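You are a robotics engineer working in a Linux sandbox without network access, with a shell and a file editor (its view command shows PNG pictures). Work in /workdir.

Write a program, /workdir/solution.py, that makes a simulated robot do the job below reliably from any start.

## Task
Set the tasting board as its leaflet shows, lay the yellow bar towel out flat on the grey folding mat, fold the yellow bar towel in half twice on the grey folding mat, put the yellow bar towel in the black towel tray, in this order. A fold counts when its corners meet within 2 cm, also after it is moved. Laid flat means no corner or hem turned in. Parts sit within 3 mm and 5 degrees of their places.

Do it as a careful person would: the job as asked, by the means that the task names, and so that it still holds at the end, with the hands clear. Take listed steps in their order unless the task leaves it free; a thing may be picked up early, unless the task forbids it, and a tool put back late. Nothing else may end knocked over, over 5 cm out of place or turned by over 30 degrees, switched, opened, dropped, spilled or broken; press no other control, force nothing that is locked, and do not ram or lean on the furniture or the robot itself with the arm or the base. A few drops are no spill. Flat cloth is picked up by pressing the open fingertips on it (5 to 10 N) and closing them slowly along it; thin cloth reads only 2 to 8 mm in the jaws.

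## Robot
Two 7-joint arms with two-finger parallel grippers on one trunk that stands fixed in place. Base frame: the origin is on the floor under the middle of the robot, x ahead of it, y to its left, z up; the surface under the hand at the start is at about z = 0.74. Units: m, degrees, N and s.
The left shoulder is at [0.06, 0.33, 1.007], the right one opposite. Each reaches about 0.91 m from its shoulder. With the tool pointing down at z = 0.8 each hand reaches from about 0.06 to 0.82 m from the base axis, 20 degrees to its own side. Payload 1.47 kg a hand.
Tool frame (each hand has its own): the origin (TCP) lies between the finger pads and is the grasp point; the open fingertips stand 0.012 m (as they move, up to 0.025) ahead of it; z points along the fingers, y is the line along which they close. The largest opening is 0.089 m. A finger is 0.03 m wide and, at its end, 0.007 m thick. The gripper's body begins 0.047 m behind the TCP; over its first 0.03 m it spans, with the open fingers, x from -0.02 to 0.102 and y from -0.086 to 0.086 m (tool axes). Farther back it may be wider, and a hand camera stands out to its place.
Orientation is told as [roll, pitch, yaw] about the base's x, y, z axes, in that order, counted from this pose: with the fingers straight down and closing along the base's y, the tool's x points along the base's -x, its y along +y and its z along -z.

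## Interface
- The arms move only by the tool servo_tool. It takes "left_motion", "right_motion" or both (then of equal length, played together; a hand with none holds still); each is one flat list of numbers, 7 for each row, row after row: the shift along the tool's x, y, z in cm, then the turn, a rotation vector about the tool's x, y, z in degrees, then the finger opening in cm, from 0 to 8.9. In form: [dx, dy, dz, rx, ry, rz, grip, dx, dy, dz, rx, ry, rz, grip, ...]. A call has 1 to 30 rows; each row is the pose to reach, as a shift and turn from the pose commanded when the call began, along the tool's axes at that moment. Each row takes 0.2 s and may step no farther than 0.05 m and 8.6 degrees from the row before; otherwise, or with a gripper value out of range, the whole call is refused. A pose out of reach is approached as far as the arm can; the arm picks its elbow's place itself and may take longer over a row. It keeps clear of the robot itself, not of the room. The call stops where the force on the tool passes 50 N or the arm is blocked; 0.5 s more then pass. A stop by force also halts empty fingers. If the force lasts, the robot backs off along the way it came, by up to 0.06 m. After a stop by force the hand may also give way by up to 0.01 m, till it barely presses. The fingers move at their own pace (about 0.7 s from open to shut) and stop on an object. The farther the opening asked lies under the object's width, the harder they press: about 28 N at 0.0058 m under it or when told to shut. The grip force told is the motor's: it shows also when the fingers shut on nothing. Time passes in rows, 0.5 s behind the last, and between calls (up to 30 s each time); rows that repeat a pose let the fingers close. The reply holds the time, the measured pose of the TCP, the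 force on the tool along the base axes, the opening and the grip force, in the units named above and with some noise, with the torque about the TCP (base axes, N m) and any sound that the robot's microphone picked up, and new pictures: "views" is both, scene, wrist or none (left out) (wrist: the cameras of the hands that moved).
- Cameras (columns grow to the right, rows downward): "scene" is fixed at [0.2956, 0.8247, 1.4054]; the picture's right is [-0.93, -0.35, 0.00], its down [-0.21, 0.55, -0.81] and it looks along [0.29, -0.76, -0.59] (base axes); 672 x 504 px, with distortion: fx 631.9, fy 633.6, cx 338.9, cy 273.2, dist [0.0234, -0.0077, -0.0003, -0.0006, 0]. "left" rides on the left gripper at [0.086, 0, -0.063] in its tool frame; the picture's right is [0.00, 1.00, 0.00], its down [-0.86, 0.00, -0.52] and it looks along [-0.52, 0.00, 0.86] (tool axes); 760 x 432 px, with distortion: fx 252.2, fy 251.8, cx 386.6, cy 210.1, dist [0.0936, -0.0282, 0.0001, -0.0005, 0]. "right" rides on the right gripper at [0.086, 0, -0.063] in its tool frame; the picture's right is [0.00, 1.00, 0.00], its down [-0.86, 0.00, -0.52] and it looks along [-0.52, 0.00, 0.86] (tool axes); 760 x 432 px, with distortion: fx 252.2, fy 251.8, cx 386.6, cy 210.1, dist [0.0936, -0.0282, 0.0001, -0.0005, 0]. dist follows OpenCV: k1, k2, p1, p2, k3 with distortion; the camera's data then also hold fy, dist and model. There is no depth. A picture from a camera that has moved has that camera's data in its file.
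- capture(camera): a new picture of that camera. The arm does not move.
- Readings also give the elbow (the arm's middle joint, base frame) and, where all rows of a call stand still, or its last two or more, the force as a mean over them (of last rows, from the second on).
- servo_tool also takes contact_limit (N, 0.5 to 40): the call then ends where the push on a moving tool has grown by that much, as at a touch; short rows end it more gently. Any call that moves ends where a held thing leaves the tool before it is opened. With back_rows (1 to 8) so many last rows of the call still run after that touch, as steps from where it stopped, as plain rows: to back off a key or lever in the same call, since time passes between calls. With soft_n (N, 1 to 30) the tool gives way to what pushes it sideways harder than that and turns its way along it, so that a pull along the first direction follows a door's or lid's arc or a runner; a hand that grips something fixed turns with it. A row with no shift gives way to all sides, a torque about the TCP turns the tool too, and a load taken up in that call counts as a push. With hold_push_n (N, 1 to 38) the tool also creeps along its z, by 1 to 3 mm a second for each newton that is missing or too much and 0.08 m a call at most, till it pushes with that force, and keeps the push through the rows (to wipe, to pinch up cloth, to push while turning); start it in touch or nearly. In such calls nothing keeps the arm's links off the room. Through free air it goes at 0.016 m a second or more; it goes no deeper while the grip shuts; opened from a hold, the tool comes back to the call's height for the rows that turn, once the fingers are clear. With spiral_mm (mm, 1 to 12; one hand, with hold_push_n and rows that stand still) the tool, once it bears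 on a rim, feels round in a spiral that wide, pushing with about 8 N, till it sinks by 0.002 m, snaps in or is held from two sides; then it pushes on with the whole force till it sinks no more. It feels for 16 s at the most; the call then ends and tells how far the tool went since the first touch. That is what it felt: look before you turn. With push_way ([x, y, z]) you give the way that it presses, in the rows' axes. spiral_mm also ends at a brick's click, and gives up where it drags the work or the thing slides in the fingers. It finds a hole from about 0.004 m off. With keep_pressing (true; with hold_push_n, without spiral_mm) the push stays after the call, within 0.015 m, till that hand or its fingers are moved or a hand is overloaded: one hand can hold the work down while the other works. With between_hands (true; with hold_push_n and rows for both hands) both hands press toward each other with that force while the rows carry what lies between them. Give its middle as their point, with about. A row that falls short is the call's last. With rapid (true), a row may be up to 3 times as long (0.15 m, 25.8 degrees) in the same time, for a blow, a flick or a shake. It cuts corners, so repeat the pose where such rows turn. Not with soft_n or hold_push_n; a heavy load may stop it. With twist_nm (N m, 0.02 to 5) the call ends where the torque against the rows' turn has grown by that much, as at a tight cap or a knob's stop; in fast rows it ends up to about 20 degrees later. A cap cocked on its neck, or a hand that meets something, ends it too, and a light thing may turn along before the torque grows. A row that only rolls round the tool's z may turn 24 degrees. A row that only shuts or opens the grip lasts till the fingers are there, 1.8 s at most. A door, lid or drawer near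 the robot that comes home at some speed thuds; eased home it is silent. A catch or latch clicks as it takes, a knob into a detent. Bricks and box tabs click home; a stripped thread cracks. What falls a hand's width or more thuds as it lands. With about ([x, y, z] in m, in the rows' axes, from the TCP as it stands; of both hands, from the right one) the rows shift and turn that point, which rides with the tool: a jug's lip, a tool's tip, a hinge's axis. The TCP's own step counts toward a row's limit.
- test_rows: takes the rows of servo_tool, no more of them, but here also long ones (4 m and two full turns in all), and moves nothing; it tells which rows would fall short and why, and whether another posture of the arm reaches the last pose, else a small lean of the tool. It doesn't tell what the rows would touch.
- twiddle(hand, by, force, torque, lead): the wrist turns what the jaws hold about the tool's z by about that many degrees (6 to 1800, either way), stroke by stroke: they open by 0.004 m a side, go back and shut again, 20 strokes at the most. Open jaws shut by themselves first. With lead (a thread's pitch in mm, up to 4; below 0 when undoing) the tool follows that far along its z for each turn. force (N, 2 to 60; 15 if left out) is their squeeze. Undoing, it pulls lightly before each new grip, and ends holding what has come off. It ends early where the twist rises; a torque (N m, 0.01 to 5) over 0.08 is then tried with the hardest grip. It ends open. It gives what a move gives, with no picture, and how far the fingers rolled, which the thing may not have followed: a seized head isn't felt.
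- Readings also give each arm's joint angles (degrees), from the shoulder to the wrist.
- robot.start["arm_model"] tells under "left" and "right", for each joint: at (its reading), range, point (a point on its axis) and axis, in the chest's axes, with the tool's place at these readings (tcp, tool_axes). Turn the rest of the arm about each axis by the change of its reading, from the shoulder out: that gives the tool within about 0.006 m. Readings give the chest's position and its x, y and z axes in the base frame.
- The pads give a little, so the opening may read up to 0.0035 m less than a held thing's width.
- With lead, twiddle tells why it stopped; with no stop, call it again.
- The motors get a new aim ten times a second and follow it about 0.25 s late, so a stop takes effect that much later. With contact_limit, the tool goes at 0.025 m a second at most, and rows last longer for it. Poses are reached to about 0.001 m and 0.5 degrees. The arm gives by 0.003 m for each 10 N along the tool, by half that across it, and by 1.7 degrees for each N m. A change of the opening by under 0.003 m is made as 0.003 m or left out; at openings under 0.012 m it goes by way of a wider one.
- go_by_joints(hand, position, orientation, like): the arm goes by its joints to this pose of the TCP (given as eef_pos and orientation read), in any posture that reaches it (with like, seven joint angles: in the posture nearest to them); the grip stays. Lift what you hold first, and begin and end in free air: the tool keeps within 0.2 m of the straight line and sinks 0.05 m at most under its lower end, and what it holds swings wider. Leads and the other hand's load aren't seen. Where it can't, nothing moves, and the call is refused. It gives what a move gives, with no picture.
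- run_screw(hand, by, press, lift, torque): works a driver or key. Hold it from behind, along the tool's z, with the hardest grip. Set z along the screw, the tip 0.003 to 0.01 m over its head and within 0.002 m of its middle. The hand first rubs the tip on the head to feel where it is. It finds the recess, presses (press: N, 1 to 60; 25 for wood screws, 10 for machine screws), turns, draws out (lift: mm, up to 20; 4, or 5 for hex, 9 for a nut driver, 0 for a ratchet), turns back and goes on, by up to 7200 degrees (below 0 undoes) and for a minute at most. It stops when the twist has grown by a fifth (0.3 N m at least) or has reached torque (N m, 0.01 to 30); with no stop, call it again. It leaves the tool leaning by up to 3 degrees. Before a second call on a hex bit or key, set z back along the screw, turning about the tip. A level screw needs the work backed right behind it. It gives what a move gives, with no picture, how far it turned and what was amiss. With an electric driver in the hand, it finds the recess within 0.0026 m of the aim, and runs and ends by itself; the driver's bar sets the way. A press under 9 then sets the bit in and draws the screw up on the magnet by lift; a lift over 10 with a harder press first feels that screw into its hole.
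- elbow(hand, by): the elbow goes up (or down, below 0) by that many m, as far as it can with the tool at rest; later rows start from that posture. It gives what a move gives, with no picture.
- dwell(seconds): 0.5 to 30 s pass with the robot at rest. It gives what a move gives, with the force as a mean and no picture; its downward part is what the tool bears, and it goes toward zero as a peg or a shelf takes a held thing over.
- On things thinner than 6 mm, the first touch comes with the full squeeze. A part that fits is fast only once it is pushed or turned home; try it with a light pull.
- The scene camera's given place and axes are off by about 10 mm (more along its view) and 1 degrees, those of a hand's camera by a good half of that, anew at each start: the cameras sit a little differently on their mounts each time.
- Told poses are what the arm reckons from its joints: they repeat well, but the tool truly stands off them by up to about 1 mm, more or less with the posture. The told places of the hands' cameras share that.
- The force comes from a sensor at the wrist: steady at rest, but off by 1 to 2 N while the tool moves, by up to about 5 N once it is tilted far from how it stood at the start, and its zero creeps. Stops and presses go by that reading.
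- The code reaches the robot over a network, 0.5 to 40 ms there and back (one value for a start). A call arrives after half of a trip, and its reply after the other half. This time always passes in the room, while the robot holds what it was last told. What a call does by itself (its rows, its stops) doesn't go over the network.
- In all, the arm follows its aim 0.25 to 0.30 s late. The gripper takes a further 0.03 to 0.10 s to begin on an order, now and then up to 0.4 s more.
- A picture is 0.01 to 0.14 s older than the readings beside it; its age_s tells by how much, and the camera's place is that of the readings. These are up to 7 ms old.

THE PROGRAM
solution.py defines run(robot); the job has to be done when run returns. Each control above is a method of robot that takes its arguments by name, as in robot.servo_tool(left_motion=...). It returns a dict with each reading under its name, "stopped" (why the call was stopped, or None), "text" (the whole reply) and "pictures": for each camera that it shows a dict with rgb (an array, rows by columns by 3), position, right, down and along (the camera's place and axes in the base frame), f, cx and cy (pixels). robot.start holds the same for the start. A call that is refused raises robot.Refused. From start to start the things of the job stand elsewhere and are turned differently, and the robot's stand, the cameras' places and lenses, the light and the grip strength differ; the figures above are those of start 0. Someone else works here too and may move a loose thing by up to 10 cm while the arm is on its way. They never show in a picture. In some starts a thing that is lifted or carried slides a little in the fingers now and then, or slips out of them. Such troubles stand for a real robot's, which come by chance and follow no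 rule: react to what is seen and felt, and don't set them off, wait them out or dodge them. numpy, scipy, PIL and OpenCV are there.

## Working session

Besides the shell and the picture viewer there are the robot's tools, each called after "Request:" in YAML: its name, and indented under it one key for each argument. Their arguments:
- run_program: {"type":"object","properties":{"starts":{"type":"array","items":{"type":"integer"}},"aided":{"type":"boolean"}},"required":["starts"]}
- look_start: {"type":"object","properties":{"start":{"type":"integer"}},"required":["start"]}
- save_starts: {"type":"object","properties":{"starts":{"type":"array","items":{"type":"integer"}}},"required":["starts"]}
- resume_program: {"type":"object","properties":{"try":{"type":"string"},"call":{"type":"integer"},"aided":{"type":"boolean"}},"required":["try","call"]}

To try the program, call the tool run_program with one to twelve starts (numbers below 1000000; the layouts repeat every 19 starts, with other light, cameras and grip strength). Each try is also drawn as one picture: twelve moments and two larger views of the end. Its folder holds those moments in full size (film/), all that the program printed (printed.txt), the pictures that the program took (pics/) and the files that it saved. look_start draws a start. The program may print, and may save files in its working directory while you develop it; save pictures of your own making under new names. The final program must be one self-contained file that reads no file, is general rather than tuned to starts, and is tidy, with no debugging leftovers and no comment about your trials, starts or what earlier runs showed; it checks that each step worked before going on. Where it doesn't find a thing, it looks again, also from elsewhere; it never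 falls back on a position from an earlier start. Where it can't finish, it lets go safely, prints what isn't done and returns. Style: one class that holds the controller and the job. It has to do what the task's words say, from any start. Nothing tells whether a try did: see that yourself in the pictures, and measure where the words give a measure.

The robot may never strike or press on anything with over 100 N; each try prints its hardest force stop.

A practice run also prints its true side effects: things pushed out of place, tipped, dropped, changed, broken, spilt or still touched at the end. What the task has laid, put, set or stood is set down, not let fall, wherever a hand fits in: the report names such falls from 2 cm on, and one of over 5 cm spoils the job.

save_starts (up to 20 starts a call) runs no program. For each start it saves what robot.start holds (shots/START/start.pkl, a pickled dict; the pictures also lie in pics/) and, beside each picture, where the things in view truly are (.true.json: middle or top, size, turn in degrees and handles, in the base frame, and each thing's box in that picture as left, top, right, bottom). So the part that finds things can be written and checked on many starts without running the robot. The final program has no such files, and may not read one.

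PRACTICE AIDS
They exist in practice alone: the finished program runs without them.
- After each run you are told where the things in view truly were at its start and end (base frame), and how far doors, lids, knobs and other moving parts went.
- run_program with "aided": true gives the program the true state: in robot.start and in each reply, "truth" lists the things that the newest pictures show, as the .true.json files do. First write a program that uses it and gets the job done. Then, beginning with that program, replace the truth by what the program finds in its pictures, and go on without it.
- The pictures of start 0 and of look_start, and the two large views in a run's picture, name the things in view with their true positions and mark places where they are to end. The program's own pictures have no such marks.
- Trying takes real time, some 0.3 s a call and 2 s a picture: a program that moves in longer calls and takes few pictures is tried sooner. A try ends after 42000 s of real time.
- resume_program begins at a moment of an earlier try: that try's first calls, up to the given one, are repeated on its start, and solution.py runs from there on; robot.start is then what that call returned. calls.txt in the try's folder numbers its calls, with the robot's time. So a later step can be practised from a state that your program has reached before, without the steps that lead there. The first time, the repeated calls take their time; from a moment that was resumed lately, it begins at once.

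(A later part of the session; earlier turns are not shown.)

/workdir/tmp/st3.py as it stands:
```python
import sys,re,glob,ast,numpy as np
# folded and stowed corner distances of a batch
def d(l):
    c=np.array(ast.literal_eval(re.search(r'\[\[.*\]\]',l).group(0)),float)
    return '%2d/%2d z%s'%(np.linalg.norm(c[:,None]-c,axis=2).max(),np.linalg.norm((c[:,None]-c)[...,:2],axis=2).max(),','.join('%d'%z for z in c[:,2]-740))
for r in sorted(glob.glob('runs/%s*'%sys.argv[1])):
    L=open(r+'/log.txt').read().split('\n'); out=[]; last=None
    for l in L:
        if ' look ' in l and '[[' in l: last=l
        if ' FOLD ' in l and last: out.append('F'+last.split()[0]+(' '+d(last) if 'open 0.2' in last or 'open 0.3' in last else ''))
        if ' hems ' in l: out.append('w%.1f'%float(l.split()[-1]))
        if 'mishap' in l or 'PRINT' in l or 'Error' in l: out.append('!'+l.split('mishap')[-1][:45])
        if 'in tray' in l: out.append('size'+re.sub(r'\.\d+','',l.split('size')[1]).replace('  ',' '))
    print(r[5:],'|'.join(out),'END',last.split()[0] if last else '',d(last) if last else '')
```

Request:
run_program:
  starts: [448,449,450,451,452,453,454,455,456,457,458,459]
  aided: true

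```text
start 448: the program ran to its end; ended at 416 s after 188 calls; force stops 0; side effects: none; picture: runs/146_start448/film.png
truly, at the start (base frame, m): tasting board middle [0.471, 0.188, 0.752], turned 88.0 degrees; orange tasting cup middle [0.364, 0.15, 0.766], turned 101.0 degrees; orange name sign middle [0.449, 0.388, 0.78], turned -35.0 degrees; green tasting cup middle [0.309, 0.344, 0.766], turned -4.0 degrees; green name sign middle [0.372, 0.064, 0.78], turned 63.0 degrees; purple tasting cup middle [0.343, 0.27, 0.766], turned 88.0 degrees; purple name sign middle [0.296, 0.179, 0.78], turned 118.0 degrees; cocoa shaker middle [0.313, 0.058, 0.769], turned -15.0 degrees; yellow bar towel middle [0.706, -0.099, 0.744], its own corners [[0.659, 0.087, 0.741], [0.73, -0.049, 0.743], [0.726, -0.18, 0.743], [0.657, 0.02, 0.742]], 44% lying open; grey folding mat top [0.42, -0.2, 0.74], turned 90.0 degrees; black towel tray inside top [0.67, 0.255, 0.744], turned 90.0 degrees; black towel tray middle [0.67, 0.255, 0.752], turned -90.0 degrees
truly, at the end (base frame, m): tasting board middle [0.471, 0.188, 0.752], turned 88.0 degrees; orange tasting cup middle [0.364, 0.15, 0.766], turned 101.0 degrees; orange name sign middle [0.449, 0.388, 0.78], turned -35.0 degrees; green tasting cup middle [0.309, 0.344, 0.766], turned -4.0 degrees; green name sign middle [0.372, 0.064, 0.78], turned 63.0 degrees; purple tasting cup middle [0.343, 0.27, 0.766], turned 88.0 degrees; purple name sign middle [0.296, 0.179, 0.78], turned 118.0 degrees; cocoa shaker middle [0.313, 0.058, 0.769], turned -15.0 degrees; yellow bar towel middle [0.676, 0.252, 0.751], its own corners [[0.735, 0.36, 0.745], [0.737, 0.348, 0.749], [0.746, 0.334, 0.745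], [0.745, 0.33, 0.745]], 25% lying open; grey folding mat top [0.42, -0.2, 0.74], turned 90.0 degrees; black towel tray inside top [0.67, 0.255, 0.744], turned 90.0 degrees; black towel tray middle [0.67, 0.255, 0.752], turned -90.0 degrees; leaflet middle [0.934, 0.2, 0.873], turned -90.0 degrees; orange t-shirt middle [0.41, -0.605, 0.749], its own corners (two of the hem, then the upper outer ends) [[0.438, -0.589, 0.748], [0.516, -0.511, 0.755], [0.49, -0.829, 0.741], [0.511, -0.538, 0.748]], the middle of its top edge [0.534, -0.574, 0.742], 46% lying open; water glass lid middle [0.69, 0.69, 0.747], turned -90.0 degrees; valve stand middle [0.6, 0.7, 0.753], turned 90.0 degrees

start 449: the program ran to its end; ended at 397 s after 180 calls; force stops 0; side effects: none; picture: runs/146_start449/film.png
truly, at the start (base frame, m): tasting board middle [0.417, 0.297, 0.752], turned -92.0 degrees; orange tasting cup middle [0.38, 0.105, 0.766], turned 64.0 degrees; orange name sign middle [0.212, 0.338, 0.78], turned 77.0 degrees; green tasting cup middle [0.287, 0.378, 0.766], turned 44.0 degrees; green name sign middle [0.229, 0.111, 0.78], turned 90.0 degrees; purple tasting cup middle [0.227, 0.197, 0.766], turned 23.0 degrees; purple name sign middle [0.309, 0.3, 0.78], turned -16.0 degrees; cocoa shaker middle [0.291, 0.116, 0.769], turned -162.0 degrees; yellow bar towel middle [0.608, -0.062, 0.744], its own corners [[0.593, 0.13, 0.741], [0.637, -0.019, 0.743], [0.611, -0.149, 0.744], [0.579, 0.064, 0.742]], 44% lying open; grey folding mat top [0.37, -0.15, 0.74], turned 90.0 degrees; black towel tray inside top [0.62, 0.305, 0.744], turned 90.0 degrees; black towel tray middle [0.62, 0.305, 0.752], turned -90.0 degrees
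truly, at the end (base frame, m): tasting board middle [0.417, 0.297, 0.752], turned -92.0 degrees; orange tasting cup middle [0.38, 0.105, 0.766], turned 64.0 degrees; orange name sign middle [0.212, 0.338, 0.78], turned 77.0 degrees; green tasting cup middle [0.287, 0.378, 0.766], turned 44.0 degrees; green name sign middle [0.227, 0.118, 0.78], turned 82.0 degrees; purple tasting cup middle [0.227, 0.197, 0.766], turned 23.0 degrees; purple name sign middle [0.309, 0.3, 0.78], turned -16.0 degrees; cocoa shaker middle [0.291, 0.116, 0.769], turned -162.0 degrees; yellow bar towel middle [0.622, 0.302, 0.75], its own corners [[0.682, 0.407, 0.745], [0.678, 0.401, 0.749], [0.686, 0.389, 0.746], [0.683, 0.388, 0.745]], 25% lying open; grey folding mat top [0.37, -0.15, 0.74], turned 90.0 degrees; black towel tray inside top [0.62, 0.305, 0.744], turned 90.0 degrees; black towel tray middle [0.62, 0.305, 0.752], turned -90.0 degrees; orange t-shirt middle [0.36, -0.555, 0.749], its own corners (two of the hem, then the upper outer ends) [[0.388, -0.54, 0.748], [0.466, -0.461, 0.755], [0.44, -0.78, 0.741], [0.461, -0.488, 0.748]], the middle of its top edge [0.484, -0.525, 0.742], 46% lying open; leaflet middle [0.884, 0.25, 0.873], turned -90.0 degrees; valve rod middle [0.55, 0.75, 0.781], turned -90.0 degrees; water glass lid middle [0.64, 0.74, 0.747], turned -90.0 degrees

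start 450: the program ran to its end; ended at 413 s after 182 calls; force stops 0; side effects: none; picture: runs/146_start450/film.png
truly, at the start (base frame, m): tasting board middle [0.476, 0.223, 0.752], turned -80.0 degrees; orange tasting cup middle [0.277, 0.144, 0.766], turned -23.0 degrees; orange name sign middle [0.293, 0.399, 0.78], turned -146.0 degrees; green tasting cup middle [0.369, 0.413, 0.766], turned 51.0 degrees; green name sign middle [0.306, 0.223, 0.78], turned 56.0 degrees; purple tasting cup middle [0.354, 0.3, 0.766], turned 95.0 degrees; purple name sign middle [0.352, 0.132, 0.78], turned -29.0 degrees; cocoa shaker middle [0.522, 0.398, 0.769], turned -54.0 degrees; yellow bar towel middle [0.67, -0.105, 0.744], its own corners [[0.625, 0.082, 0.741], [0.694, -0.058, 0.743], [0.687, -0.191, 0.743], [0.621, 0.015, 0.742]], 44% lying open; grey folding mat top [0.42, -0.15, 0.74], turned 90.0 degrees; black towel tray inside top [0.67, 0.305, 0.744], turned 90.0 degrees; black towel tray middle [0.67, 0.305, 0.752], turned -90.0 degrees
truly, at the end (base frame, m): tasting board middle [0.476, 0.223, 0.752], turned -80.0 degrees; orange tasting cup middle [0.277, 0.144, 0.766], turned -23.0 degrees; orange name sign middle [0.293, 0.399, 0.78], turned -146.0 degrees; green tasting cup middle [0.369, 0.413, 0.766], turned 51.0 degrees; green name sign middle [0.306, 0.223, 0.78], turned 56.0 degrees; purple tasting cup middle [0.354, 0.3, 0.766], turned 95.0 degrees; purple name sign middle [0.352, 0.132, 0.78], turned -29.0 degrees; cocoa shaker middle [0.522, 0.398, 0.769], turned -54.0 degrees; yellow bar towel middle [0.671, 0.311, 0.75], its own corners [[0.732, 0.415, 0.757], [0.724, 0.408, 0.751], [0.736, 0.4, 0.746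], [0.737, 0.397, 0.745]], 26% lying open; grey folding mat top [0.42, -0.15, 0.74], turned 90.0 degrees; black towel tray inside top [0.67, 0.305, 0.744], turned 90.0 degrees; black towel tray middle [0.67, 0.305, 0.752], turned -90.0 degrees; leaflet middle [0.934, 0.25, 0.873], turned -90.0 degrees; orange t-shirt middle [0.41, -0.555, 0.749], its own corners (two of the hem, then the upper outer ends) [[0.438, -0.54, 0.748], [0.516, -0.461, 0.755], [0.49, -0.78, 0.741], [0.511, -0.488, 0.748]], the middle of its top edge [0.534, -0.525, 0.742], 46% lying open

start 451: the program ran to its end; ended at 639 s after 304 calls; force stops 1, the hardest at 51 N; side effects: tb cup green broken; towel tray was pushed out of place; towel tray is still touched; picture: runs/146_start451/film.png
truly, at the start (base frame, m): tasting board middle [0.489, 0.162, 0.752], turned -85.0 degrees; orange tasting cup middle [0.283, 0.397, 0.766], turned -84.0 degrees; orange name sign middle [0.321, 0.263, 0.78], turned 1.0 degrees; green tasting cup middle [0.29, 0.081, 0.766], turned 174.0 degrees; green name sign middle [0.362, 0.133, 0.78], turned 158.0 degrees; purple tasting cup middle [0.359, 0.21, 0.766], turned 85.0 degrees; purple name sign middle [0.273, 0.32, 0.78], turned -104.0 degrees; cocoa shaker middle [0.353, 0.076, 0.769], turned -56.0 degrees; yellow bar towel middle [0.676, -0.088, 0.744], its own corners [[0.638, 0.101, 0.741], [0.703, -0.044, 0.743], [0.692, -0.173, 0.743], [0.632, 0.033, 0.742]], 44% lying open; grey folding mat top [0.42, -0.2, 0.74], turned 90.0 degrees; black towel tray inside top [0.67, 0.255, 0.744], turned 90.0 degrees; black towel tray middle [0.67, 0.255, 0.752], turned -90.0 degrees
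truly, at the end (base frame, m): tasting board middle [0.489, 0.162, 0.752], turned -85.0 degrees; orange tasting cup middle [0.283, 0.397, 0.766], turned -84.0 degrees; orange name sign middle [0.321, 0.263, 0.78], turned 1.0 degrees; green tasting cup middle [-8.899, 0.79, -59.975], turned 112.0 degrees; green name sign middle [0.361, 0.144, 0.746], turned 100.0 degrees; purple tasting cup middle [0.33, 0.216, 0.766], turned 114.0 degrees; purple name sign middle [0.273, 0.32, 0.78], turned -104.0 degrees; cocoa shaker middle [0.328, 0.099, 0.753], turned -107.0 degrees; yellow bar towel middle [0.414, -0.186, 0.741], its own corners [[0.279, -0.401, 0.742], [0.551, -0.386, 0.745], [0.538, 0.021, 0.741], [0.301, -0.024, 0.768]], 99% lying open; grey folding mat top [0.42, -0.2, 0.74], turned 90.0 degrees; black towel tray inside top [0.169, 0.058, 0.744], turned 128.0 degrees; short post middle [0.525, 0.725, 0.779], turned 90.0 degrees
EXC RuntimeError('the towel does not lie flat')

start 452: the program ran to its end; ended at 504 s after 220 calls; force stops 0; side effects: none; picture: runs/146_start452/film.png
truly, at the start (base frame, m): tasting board middle [0.427, 0.113, 0.752], turned 83.0 degrees; orange tasting cup middle [0.428, 0.308, 0.766], turned -7.0 degrees; orange name sign middle [0.235, 0.349, 0.78], turned -15.0 degrees; green tasting cup middle [0.411, 0.382, 0.766], turned -86.0 degrees; green name sign middle [0.223, 0.194, 0.78], turned -130.0 degrees; purple tasting cup middle [0.265, 0.286, 0.766], turned 77.0 degrees; purple name sign middle [0.267, 0.117, 0.78], turned 54.0 degrees; cocoa shaker middle [0.35, 0.406, 0.769], turned -18.0 degrees; yellow bar towel middle [0.656, -0.05, 0.744], its own corners [[0.609, 0.137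, 0.741], [0.68, 0.0, 0.743], [0.676, -0.131, 0.743], [0.607, 0.07, 0.742]], 44% lying open; grey folding mat top [0.37, -0.15, 0.74], turned 90.0 degrees; black towel tray inside top [0.62, 0.305, 0.744], turned 90.0 degrees; black towel tray middle [0.62, 0.305, 0.752], turned -90.0 degrees
truly, at the end (base frame, m): tasting board middle [0.358, 0.194, 0.752], turned 81.0 degrees; orange tasting cup middle [0.44, 0.331, 0.766], turned -4.0 degrees; orange name sign middle [0.235, 0.349, 0.78], turned -15.0 degrees; green tasting cup middle [0.411, 0.382, 0.766], turned -86.0 degrees; green name sign middle [0.223, 0.194, 0.78], turned -130.0 degrees; purple tasting cup middle [0.265, 0.286, 0.766], turned 77.0 degrees; purple name sign middle [0.267, 0.117, 0.78], turned 54.0 degrees; cocoa shaker middle [0.35, 0.406, 0.769], turned -18.0 degrees; yellow bar towel middle [0.627, 0.3, 0.751], its own corners [[0.684, 0.407, 0.745], [0.682, 0.396, 0.745], [0.692, 0.384, 0.747], [0.689, 0.382, 0.745]], 26% lying open; grey folding mat top [0.37, -0.15, 0.74], turned 90.0 degrees; black towel tray inside top [0.62, 0.305, 0.744], turned 90.0 degrees; black towel tray middle [0.62, 0.305, 0.752], turned -90.0 degrees; orange t-shirt middle [0.36, -0.555, 0.749], its own corners (two of the hem, then the upper outer ends) [[0.388, -0.54, 0.748], [0.465, -0.461, 0.755], [0.44, -0.78, 0.741], [0.461, -0.488, 0.748]], the middle of its top edge [0.484, -0.524, 0.742], 46% lying open; leaflet middle [0.884, 0.25, 0.873], turned -90.0 degrees; valve stand middle [0.55, 0.75, 0.753], turned 90.0 degrees; short post middle [0.475, 0.775, 0.779], turned 90.0 degrees

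start 453: the program ran to its end; ended at 427 s after 189 calls; force stops 0; side effects: none; picture: runs/146_start453/film.png
truly, at the start (base frame, m): tasting board middle [0.489, 0.273, 0.752], turned 92.0 degrees; orange tasting cup middle [0.264, 0.114, 0.766], turned -138.0 degrees; orange name sign middle [0.507, 0.086, 0.78], turned 172.0 degrees; green tasting cup middle [0.374, 0.264, 0.766], turned 33.0 degrees; green name sign middle [0.357, 0.387, 0.78], turned -99.0 degrees; purple tasting cup middle [0.281, 0.226, 0.766], turned -60.0 degrees; purple name sign middle [0.292, 0.314, 0.78], turned -128.0 degrees; cocoa shaker middle [0.372, 0.192, 0.769], turned 0.0 degrees; yellow bar towel middle [0.667, -0.13, 0.744], its own corners [[0.613, 0.055, 0.741], [0.685, -0.081, 0.743], [0.687, -0.212, 0.743], [0.612, -0.013, 0.742]], 44% lying open; grey folding mat top [0.42, -0.2, 0.74], turned 90.0 degrees; black towel tray inside top [0.67, 0.255, 0.744], turned 90.0 degrees; black towel tray middle [0.67, 0.255, 0.752], turned -90.0 degrees
truly, at the end (base frame, m): tasting board middle [0.489, 0.273, 0.752], turned 92.0 degrees; orange tasting cup middle [0.264, 0.114, 0.766], turned -138.0 degrees; orange name sign middle [0.507, 0.086, 0.78], turned 172.0 degrees; green tasting cup middle [0.374, 0.264, 0.766], turned 33.0 degrees; green name sign middle [0.357, 0.387, 0.78], turned -99.0 degrees; purple tasting cup middle [0.281, 0.226, 0.766], turned -60.0 degrees; purple name sign middle [0.292, 0.314, 0.78], turned -128.0 degrees; cocoa shaker middle [0.372, 0.192, 0.769], turned 0.0 degrees; yellow bar towel middle [0.668, 0.255, 0.75], its own corners [[0.742, 0.351, 0.745], [0.74, 0.34, 0.752], [0.739, 0.341, 0.746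], [0.735, 0.342, 0.745]], 26% lying open; grey folding mat top [0.42, -0.2, 0.74], turned 90.0 degrees; black towel tray inside top [0.67, 0.255, 0.744], turned 90.0 degrees; black towel tray middle [0.67, 0.255, 0.752], turned -90.0 degrees; leaflet middle [0.925, 0.198, 0.873], turned -89.0 degrees; orange t-shirt middle [0.41, -0.605, 0.749], its own corners (two of the hem, then the upper outer ends) [[0.438, -0.59, 0.748], [0.516, -0.511, 0.755], [0.49, -0.83, 0.741], [0.511, -0.538, 0.748]], the middle of its top edge [0.534, -0.575, 0.742], 46% lying open; valve rod middle [0.6, 0.7, 0.781], turned -90.0 degrees; water glass lid middle [0.69, 0.69, 0.747], turned -90.0 degrees

start 454: the program ran to its end; ended at 424 s after 189 calls; force stops 0; side effects: none; picture: runs/146_start454/film.png
truly, at the start (base frame, m): tasting board middle [0.494, 0.201, 0.752], turned -89.0 degrees; orange tasting cup middle [0.373, 0.084, 0.766], turned 74.0 degrees; orange name sign middle [0.268, 0.414, 0.78], turned 145.0 degrees; green tasting cup middle [0.394, 0.315, 0.766], turned 169.0 degrees; green name sign middle [0.389, 0.175, 0.78], turned 34.0 degrees; purple tasting cup middle [0.263, 0.284, 0.766], turned -74.0 degrees; purple name sign middle [0.354, 0.251, 0.78], turned 23.0 degrees; cocoa shaker middle [0.277, 0.119, 0.769], turned 57.0 degrees; yellow bar towel middle [0.683, -0.092, 0.744], its own corners [[0.646, 0.096, 0.741], [0.71, -0.046, 0.743], [0.698, -0.177, 0.743], [0.64, 0.03, 0.742]], 43% lying open; grey folding mat top [0.42, -0.2, 0.74], turned 90.0 degrees; black towel tray inside top [0.67, 0.255, 0.744], turned 90.0 degrees; black towel tray middle [0.67, 0.255, 0.752], turned -90.0 degrees
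truly, at the end (base frame, m): tasting board middle [0.494, 0.201, 0.752], turned -89.0 degrees; orange tasting cup middle [0.373, 0.084, 0.766], turned 74.0 degrees; orange name sign middle [0.268, 0.414, 0.78], turned 145.0 degrees; green tasting cup middle [0.394, 0.315, 0.766], turned 169.0 degrees; green name sign middle [0.389, 0.175, 0.78], turned 34.0 degrees; purple tasting cup middle [0.263, 0.284, 0.766], turned -74.0 degrees; purple name sign middle [0.354, 0.251, 0.78], turned 23.0 degrees; cocoa shaker middle [0.277, 0.119, 0.769], turned 57.0 degrees; yellow bar towel middle [0.675, 0.252, 0.75], its own corners [[0.739, 0.363, 0.745], [0.74, 0.352, 0.749], [0.739, 0.338, 0.746], [0.739, 0.335, 0.745]], 26% lying open; grey folding mat top [0.42, -0.2, 0.74], turned 90.0 degrees; black towel tray inside top [0.67, 0.255, 0.744], turned 90.0 degrees; black towel tray middle [0.67, 0.255, 0.752], turned -90.0 degrees; leaflet middle [0.934, 0.2, 0.873], turned -90.0 degrees; orange t-shirt middle [0.41, -0.605, 0.749], its own corners (two of the hem, then the upper outer ends) [[0.438, -0.59, 0.748], [0.516, -0.511, 0.755], [0.49, -0.83, 0.741], [0.511, -0.538, 0.748]], the middle of its top edge [0.534, -0.575, 0.742], 46% lying open

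start 455: the program ran to its end; ended at 439 s after 199 calls; force stops 0; side effects: none; picture: runs/146_start455/film.png
truly, at the start (base frame, m): tasting board middle [0.48, 0.326, 0.752], turned -89.0 degrees; orange tasting cup middle [0.321, 0.278, 0.766], turned 113.0 degrees; orange name sign middle [0.318, 0.172, 0.78], turned 100.0 degrees; green tasting cup middle [0.348, 0.491, 0.766], turned 31.0 degrees; green name sign middle [0.394, 0.157, 0.78], turned -171.0 degrees; purple tasting cup middle [0.337, 0.372, 0.766], turned 72.0 degrees; purple name sign middle [0.261, 0.387, 0.78], turned -74.0 degrees; cocoa shaker middle [0.266, 0.211, 0.769], turned -77.0 degrees; yellow bar towel middle [0.675, -0.029, 0.744], its own corners [[0.636, 0.159, 0.741], [0.7, 0.02, 0.743], [0.691, -0.111, 0.743], [0.63, 0.092, 0.742]], 43% lying open; grey folding mat top [0.42, -0.1, 0.74], turned 90.0 degrees; black towel tray inside top [0.67, 0.355, 0.744], turned 90.0 degrees
truly, at the end (base frame, m): tasting board middle [0.48, 0.326, 0.752], turned -89.0 degrees; orange tasting cup middle [0.321, 0.278, 0.766], turned 113.0 degrees; orange name sign middle [0.318, 0.172, 0.78], turned 100.0 degrees; green tasting cup middle [0.348, 0.491, 0.766], turned 31.0 degrees; green name sign middle [0.394, 0.157, 0.78], turned -171.0 degrees; purple tasting cup middle [0.337, 0.372, 0.766], turned 72.0 degrees; purple name sign middle [0.261, 0.387, 0.78], turned -74.0 degrees; cocoa shaker middle [0.266, 0.211, 0.769], turned -77.0 degrees; yellow bar towel middle [0.673, 0.355, 0.75], its own corners [[0.74, 0.457, 0.745], [0.74, 0.45, 0.748], [0.739, 0.437, 0.746], [0.737, 0.436, 0.745]], 26% lying open; grey folding mat top [0.42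, -0.1, 0.74], turned 90.0 degrees; black towel tray inside top [0.67, 0.355, 0.744], turned 90.0 degrees; black towel tray middle [0.67, 0.355, 0.752], turned -90.0 degrees; orange t-shirt middle [0.41, -0.505, 0.749], its own corners (two of the hem, then the upper outer ends) [[0.438, -0.49, 0.748], [0.516, -0.411, 0.755], [0.49, -0.73, 0.741], [0.511, -0.438, 0.748]], the middle of its top edge [0.534, -0.475, 0.742], 46% lying open; leaflet middle [0.937, 0.3, 0.873], turned -88.0 degrees; valve rod middle [0.6, 0.8, 0.781], turned -90.0 degrees; water glass lid middle [0.69, 0.79, 0.747], turned -90.0 degrees

start 456: the program ran to its end; ended at 423 s after 192 calls; force stops 0; side effects: none; picture: runs/146_start456/film.png
truly, at the start (base frame, m): tasting board middle [0.52, 0.165, 0.752], turned -94.0 degrees; orange tasting cup middle [0.397, 0.114, 0.766], turned 87.0 degrees; orange name sign middle [0.336, 0.132, 0.78], turned -95.0 degrees; green tasting cup middle [0.402, 0.278, 0.766], turned 32.0 degrees; green name sign middle [0.297, 0.345, 0.78], turned 101.0 degrees; purple tasting cup middle [0.405, 0.195, 0.766], turned 90.0 degrees; purple name sign middle [0.54, 0.342, 0.78], turned 102.0 degrees; cocoa shaker middle [0.329, 0.018, 0.769], turned 163.0 degrees; yellow bar towel middle [0.714, -0.174, 0.745], its own corners [[0.669, 0.013, 0.741], [0.736, -0.127, 0.743], [0.731, -0.258, 0.744], [0.666, -0.054, 0.742]], 44% lying open; grey folding mat top [0.47, -0.25, 0.74], turned 90.0 degrees; black towel tray inside top [0.72, 0.205, 0.744], turned 90.0 degrees; black towel tray middle [0.72, 0.205, 0.752], turned -90.0 degrees; valve rod middle [0.65, 0.65, 0.781], turned -90.0 degrees; short post middle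 [0.575, 0.675, 0.779], turned 90.0 degrees; valve stand middle [0.65, 0.65, 0.753], turned 90.0 degrees; water glass lid middle [0.74, 0.64, 0.747], turned -90.0 degrees
truly, at the end (base frame, m): tasting board middle [0.52, 0.165, 0.752], turned -94.0 degrees; orange tasting cup middle [0.397, 0.114, 0.766], turned 87.0 degrees; orange name sign middle [0.336, 0.132, 0.78], turned -95.0 degrees; green tasting cup middle [0.402, 0.278, 0.766], turned 32.0 degrees; green name sign middle [0.297, 0.345, 0.78], turned 101.0 degrees; purple tasting cup middle [0.405, 0.195, 0.766], turned 90.0 degrees; purple name sign middle [0.54, 0.342, 0.78], turned 102.0 degrees; cocoa shaker middle [0.329, 0.018, 0.769], turned 163.0 degrees; yellow bar towel middle [0.723, 0.215, 0.751], its own corners [[0.792, 0.311, 0.747], [0.783, 0.296, 0.746], [0.787, 0.297, 0.749], [0.789, 0.296, 0.745]], 25% lying open; grey folding mat top [0.47, -0.25, 0.74], turned 90.0 degrees; black towel tray inside top [0.72, 0.205, 0.744], turned 90.0 degrees; black towel tray middle [0.72, 0.205, 0.752], turned -90.0 degrees; leaflet middle [0.984, 0.15, 0.873], turned -90.0 degrees; valve rod middle [0.65, 0.65, 0.781], turned -90.0 degrees; water glass lid middle [0.74, 0.64, 0.747], turned -90.0 degrees; valve stand middle [0.65, 0.65, 0.753], turned 90.0 degrees

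start 457: the program ran to its end; ended at 1046 s after 490 calls; force stops 0; side effects: none; picture: runs/146_start457/film.png
truly, at the start (base frame, m): tasting board middle [0.486, 0.126, 0.752], turned -95.0 degrees; orange tasting cup middle [0.372, 0.125, 0.766], turned 72.0 degrees; orange name sign middle [0.267, 0.203, 0.78], turned -82.0 degrees; green tasting cup middle [0.36, 0.413, 0.766], turned -180.0 degrees; green name sign middle [0.286, 0.272, 0.78], turned -74.0 degrees; purple tasting cup middle [0.36, 0.227, 0.766], turned 176.0 degrees; purple name sign middle [0.366, 0.337, 0.78], turned 46.0 degrees; cocoa shaker middle [0.277, 0.09, 0.769], turned 9.0 degrees; yellow bar towel middle [0.683, -0.1, 0.744], its own corners [[0.646, 0.089, 0.741], [0.708, -0.055, 0.743], [0.695, -0.186, 0.744], [0.64, 0.023, 0.742]], 44% lying open; grey folding mat top [0.42, -0.2, 0.74], turned 90.0 degrees; black towel tray inside top [0.67, 0.255, 0.744], turned 90.0 degrees; black towel tray middle [0.67, 0.255, 0.752], turned -90.0 degrees
truly, at the end (base frame, m): tasting board middle [0.483, 0.151, 0.752], turned -95.0 degrees; orange tasting cup middle [0.372, 0.125, 0.766], turned 72.0 degrees; orange name sign middle [0.267, 0.203, 0.78], turned -82.0 degrees; green tasting cup middle [0.36, 0.413, 0.766], turned -180.0 degrees; green name sign middle [0.286, 0.272, 0.78], turned -74.0 degrees; purple tasting cup middle [0.36, 0.227, 0.766], turned 176.0 degrees; purple name sign middle [0.366, 0.337, 0.78], turned 46.0 degrees; cocoa shaker middle [0.277, 0.09, 0.769], turned 9.0 degrees; yellow bar towel middle [0.303, -0.146, 0.752], its own corners [[0.317, -0.074, 0.741], [0.263, -0.229, 0.746], [0.265, -0.322, 0.75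], [0.36, -0.099, 0.745]], 33% lying open; grey folding mat top [0.42, -0.2, 0.74], turned 90.0 degrees; black towel tray inside top [0.67, 0.255, 0.744], turned 90.0 degrees
EXC RuntimeError('the towel does not lie flat')

start 458: the program ran to its end; ended at 409 s after 180 calls; force stops 0; side effects: none; picture: runs/146_start458/film.png
truly, at the start (base frame, m): tasting board middle [0.488, 0.146, 0.752], turned -96.0 degrees; orange tasting cup middle [0.368, 0.069, 0.766], turned -131.0 degrees; orange name sign middle [0.263, 0.222, 0.78], turned -123.0 degrees; green tasting cup middle [0.342, 0.333, 0.766], turned 78.0 degrees; green name sign middle [0.269, 0.316, 0.78], turned -75.0 degrees; purple tasting cup middle [0.342, 0.199, 0.766], turned -59.0 degrees; purple name sign middle [0.36, 0.393, 0.78], turned 179.0 degrees; cocoa shaker middle [0.28, 0.079, 0.769], turned 144.0 degrees; yellow bar towel middle [0.654, -0.14, 0.744], its own corners [[0.624, 0.05, 0.741], [0.678, -0.093, 0.743], [0.664, -0.226, 0.744], [0.616, -0.016, 0.742]], 44% lying open; grey folding mat top [0.42, -0.2, 0.74], turned 90.0 degrees; black towel tray inside top [0.67, 0.255, 0.744], turned 90.0 degrees; black towel tray middle [0.67, 0.255, 0.752], turned -90.0 degrees
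truly, at the end (base frame, m): tasting board middle [0.488, 0.146, 0.752], turned -96.0 degrees; orange tasting cup middle [0.368, 0.069, 0.766], turned -131.0 degrees; orange name sign middle [0.263, 0.222, 0.78], turned -123.0 degrees; green tasting cup middle [0.342, 0.333, 0.766], turned 78.0 degrees; green name sign middle [0.269, 0.316, 0.78], turned -75.0 degrees; purple tasting cup middle [0.342, 0.199, 0.766], turned -59.0 degrees; purple name sign middle [0.36, 0.393, 0.78], turned 179.0 degrees; cocoa shaker middle [0.28, 0.079, 0.769], turned 144.0 degrees; yellow bar towel middle [0.68, 0.264, 0.75], its own corners [[0.737, 0.377, 0.745], [0.743, 0.368, 0.745], [0.744, 0.351, 0.747], [0.744, 0.348, 0.745]], 26% lying open; grey folding mat top [0.42, -0.2, 0.74], turned 90.0 degrees; black towel tray inside top [0.67, 0.255, 0.744], turned 90.0 degrees; black towel tray middle [0.67, 0.255, 0.752], turned -90.0 degrees; leaflet middle [0.93, 0.199, 0.873], turned -88.0 degrees; orange t-shirt middle [0.41, -0.605, 0.749], its own corners (two of the hem, then the upper outer ends) [[0.438, -0.59, 0.748], [0.516, -0.511, 0.755], [0.49, -0.83, 0.741], [0.511, -0.538, 0.748]], the middle of its top edge [0.534, -0.575, 0.742], 46% lying open; valve stand middle [0.6, 0.7, 0.753], turned 90.0 degrees; short post middle [0.525, 0.725, 0.779], turned 90.0 degrees

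start 459: the program ran to its end; ended at 429 s after 187 calls; force stops 0; side effects: none; picture: runs/146_start459/film.png
truly, at the start (base frame, m): tasting board middle [0.471, 0.235, 0.752], turned -89.0 degrees; orange tasting cup middle [0.348, 0.096, 0.766], turned -114.0 degrees; orange name sign middle [0.29, 0.218, 0.78], turned -66.0 degrees; green tasting cup middle [0.356, 0.356, 0.766], turned -153.0 degrees; green name sign middle [0.263, 0.101, 0.78], turned -82.0 degrees; purple tasting cup middle [0.363, 0.274, 0.766], turned 71.0 degrees; purple name sign middle [0.356, 0.208, 0.78], turned -173.0 degrees; cocoa shaker middle [0.347, 0.162, 0.769], turned -97.0 degrees; yellow bar towel middle [0.669, -0.118, 0.744], its own corners [[0.645, 0.073, 0.741], [0.698, -0.072, 0.743], [0.678, -0.203, 0.743], [0.635, 0.007, 0.742]], 43% lying open; grey folding mat top [0.42, -0.2, 0.74], turned 90.0 degrees; black towel tray inside top [0.67, 0.255, 0.744], turned 90.0 degrees; black towel tray middle [0.67, 0.255, 0.752], turned -90.0 degrees
truly, at the end (base frame, m): tasting board middle [0.471, 0.235, 0.752], turned -89.0 degrees; orange tasting cup middle [0.348, 0.096, 0.766], turned -114.0 degrees; orange name sign middle [0.29, 0.218, 0.78], turned -66.0 degrees; green tasting cup middle [0.356, 0.356, 0.766], turned -153.0 degrees; green name sign middle [0.263, 0.101, 0.78], turned -82.0 degrees; purple tasting cup middle [0.363, 0.274, 0.766], turned 71.0 degrees; purple name sign middle [0.356, 0.208, 0.78], turned -173.0 degrees; cocoa shaker middle [0.347, 0.162, 0.769], turned -97.0 degrees; yellow bar towel middle [0.67, 0.256, 0.75], its own corners [[0.741, 0.363, 0.745], [0.733, 0.353, 0.75], [0.734, 0.344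, 0.745], [0.731, 0.338, 0.745]], 27% lying open; grey folding mat top [0.42, -0.2, 0.74], turned 90.0 degrees; black towel tray inside top [0.67, 0.255, 0.744], turned 90.0 degrees; black towel tray middle [0.67, 0.255, 0.752], turned -90.0 degrees; leaflet middle [0.934, 0.2, 0.873], turned -90.0 degrees; orange t-shirt middle [0.41, -0.605, 0.749], its own corners (two of the hem, then the upper outer ends) [[0.438, -0.59, 0.748], [0.516, -0.511, 0.755], [0.49, -0.83, 0.741], [0.511, -0.538, 0.748]], the middle of its top edge [0.534, -0.575, 0.742], 46% lying open; water glass lid middle [0.69, 0.69, 0.747], turned -90.0 degrees; valve stand middle [0.6, 0.7, 0.753], turned 90.0 degrees
```

```bash
cd /workdir && ls runs | tail -15 && python tmp/st3.py 146 2>&1 | tail -80
```

```text
143_start440
144_start440
145_start440
146_start448
146_start449
146_start450
146_start451
146_start452
146_start453
146_start454
146_start455
146_start456
146_start457
146_start458
146_start459
146_start448 F#133|F#163 21/19 z10,8,2,1|size [143 210] 283|w9.2|size [147 210 ] 283 END #188 31/31 z5,9,5,5
146_start449 F#124|F#155 19/12 z22,12,7,6|size [143 207] 278|w8.4|size [146 211] 281 END #180 19/19 z5,9,6,5
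146_start450 F#126|F#157 24/ 8 z25,14,6,1|size [141 215] 280|w7.3|size [144 211] 281 END #182 22/18 z17,11,6,5
146_start451 ! a corner of the towel is missed|!    raise RuntimeError('the towel does not li|!RuntimeError: the towel does not lie flat END #304 495/495 z2,5,1,28
146_start452 F#163|F#195 24/15 z22,12,4,1|size [143 208] 282|w9.9|size [148. 204.] 276 END #220 25/25 z5,5,7,5
146_start453 F#133|F#164 12/ 8 z13,8,7,1|size [142 215] 286|w6.7|size [147 204] 282 END #189 13/11 z5,12,6,5
146_start454 F#133|F#164 20/14 z15,14,3,1|size [141 211] 283|w10.1|size [149 212 ] 294 END #189 28/28 z5,9,6,5
146_start455 F#142|F#173 21/18 z15,6,3,1|size [142 209] 280|w7.7|size [146 210] 284 END #199 21/21 z5,8,6,5
146_start456 F#134|F#164  9/ 9 z6,1,4,2|size [141 215] 280|w7.6|size [145 204] 273 END #192 17/17 z7,6,9,5
146_start457 F#171|! the towel is not where it was|F#178|! the towel is not where it was|F#185|! the towel is not where it was|F#192|! a corner of the towel is missed|! a corner of the towel is missed|!    raise RuntimeError('the towel does not li|!RuntimeError: the towel does not lie flat END #490 253/253 z1,6,10,5
146_start458 F#124|F#155 24/23 z8,1,3,1|size [142 212] 281|w6.8|size [148 214] 281 END #180 29/29 z5,5,7,5
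146_start459 F#131|F#162 13/10 z10,9,3,1|size [145 214] 283|w9.2|size [145 210] 290 END #187 26/26 z5,10,5,5
```

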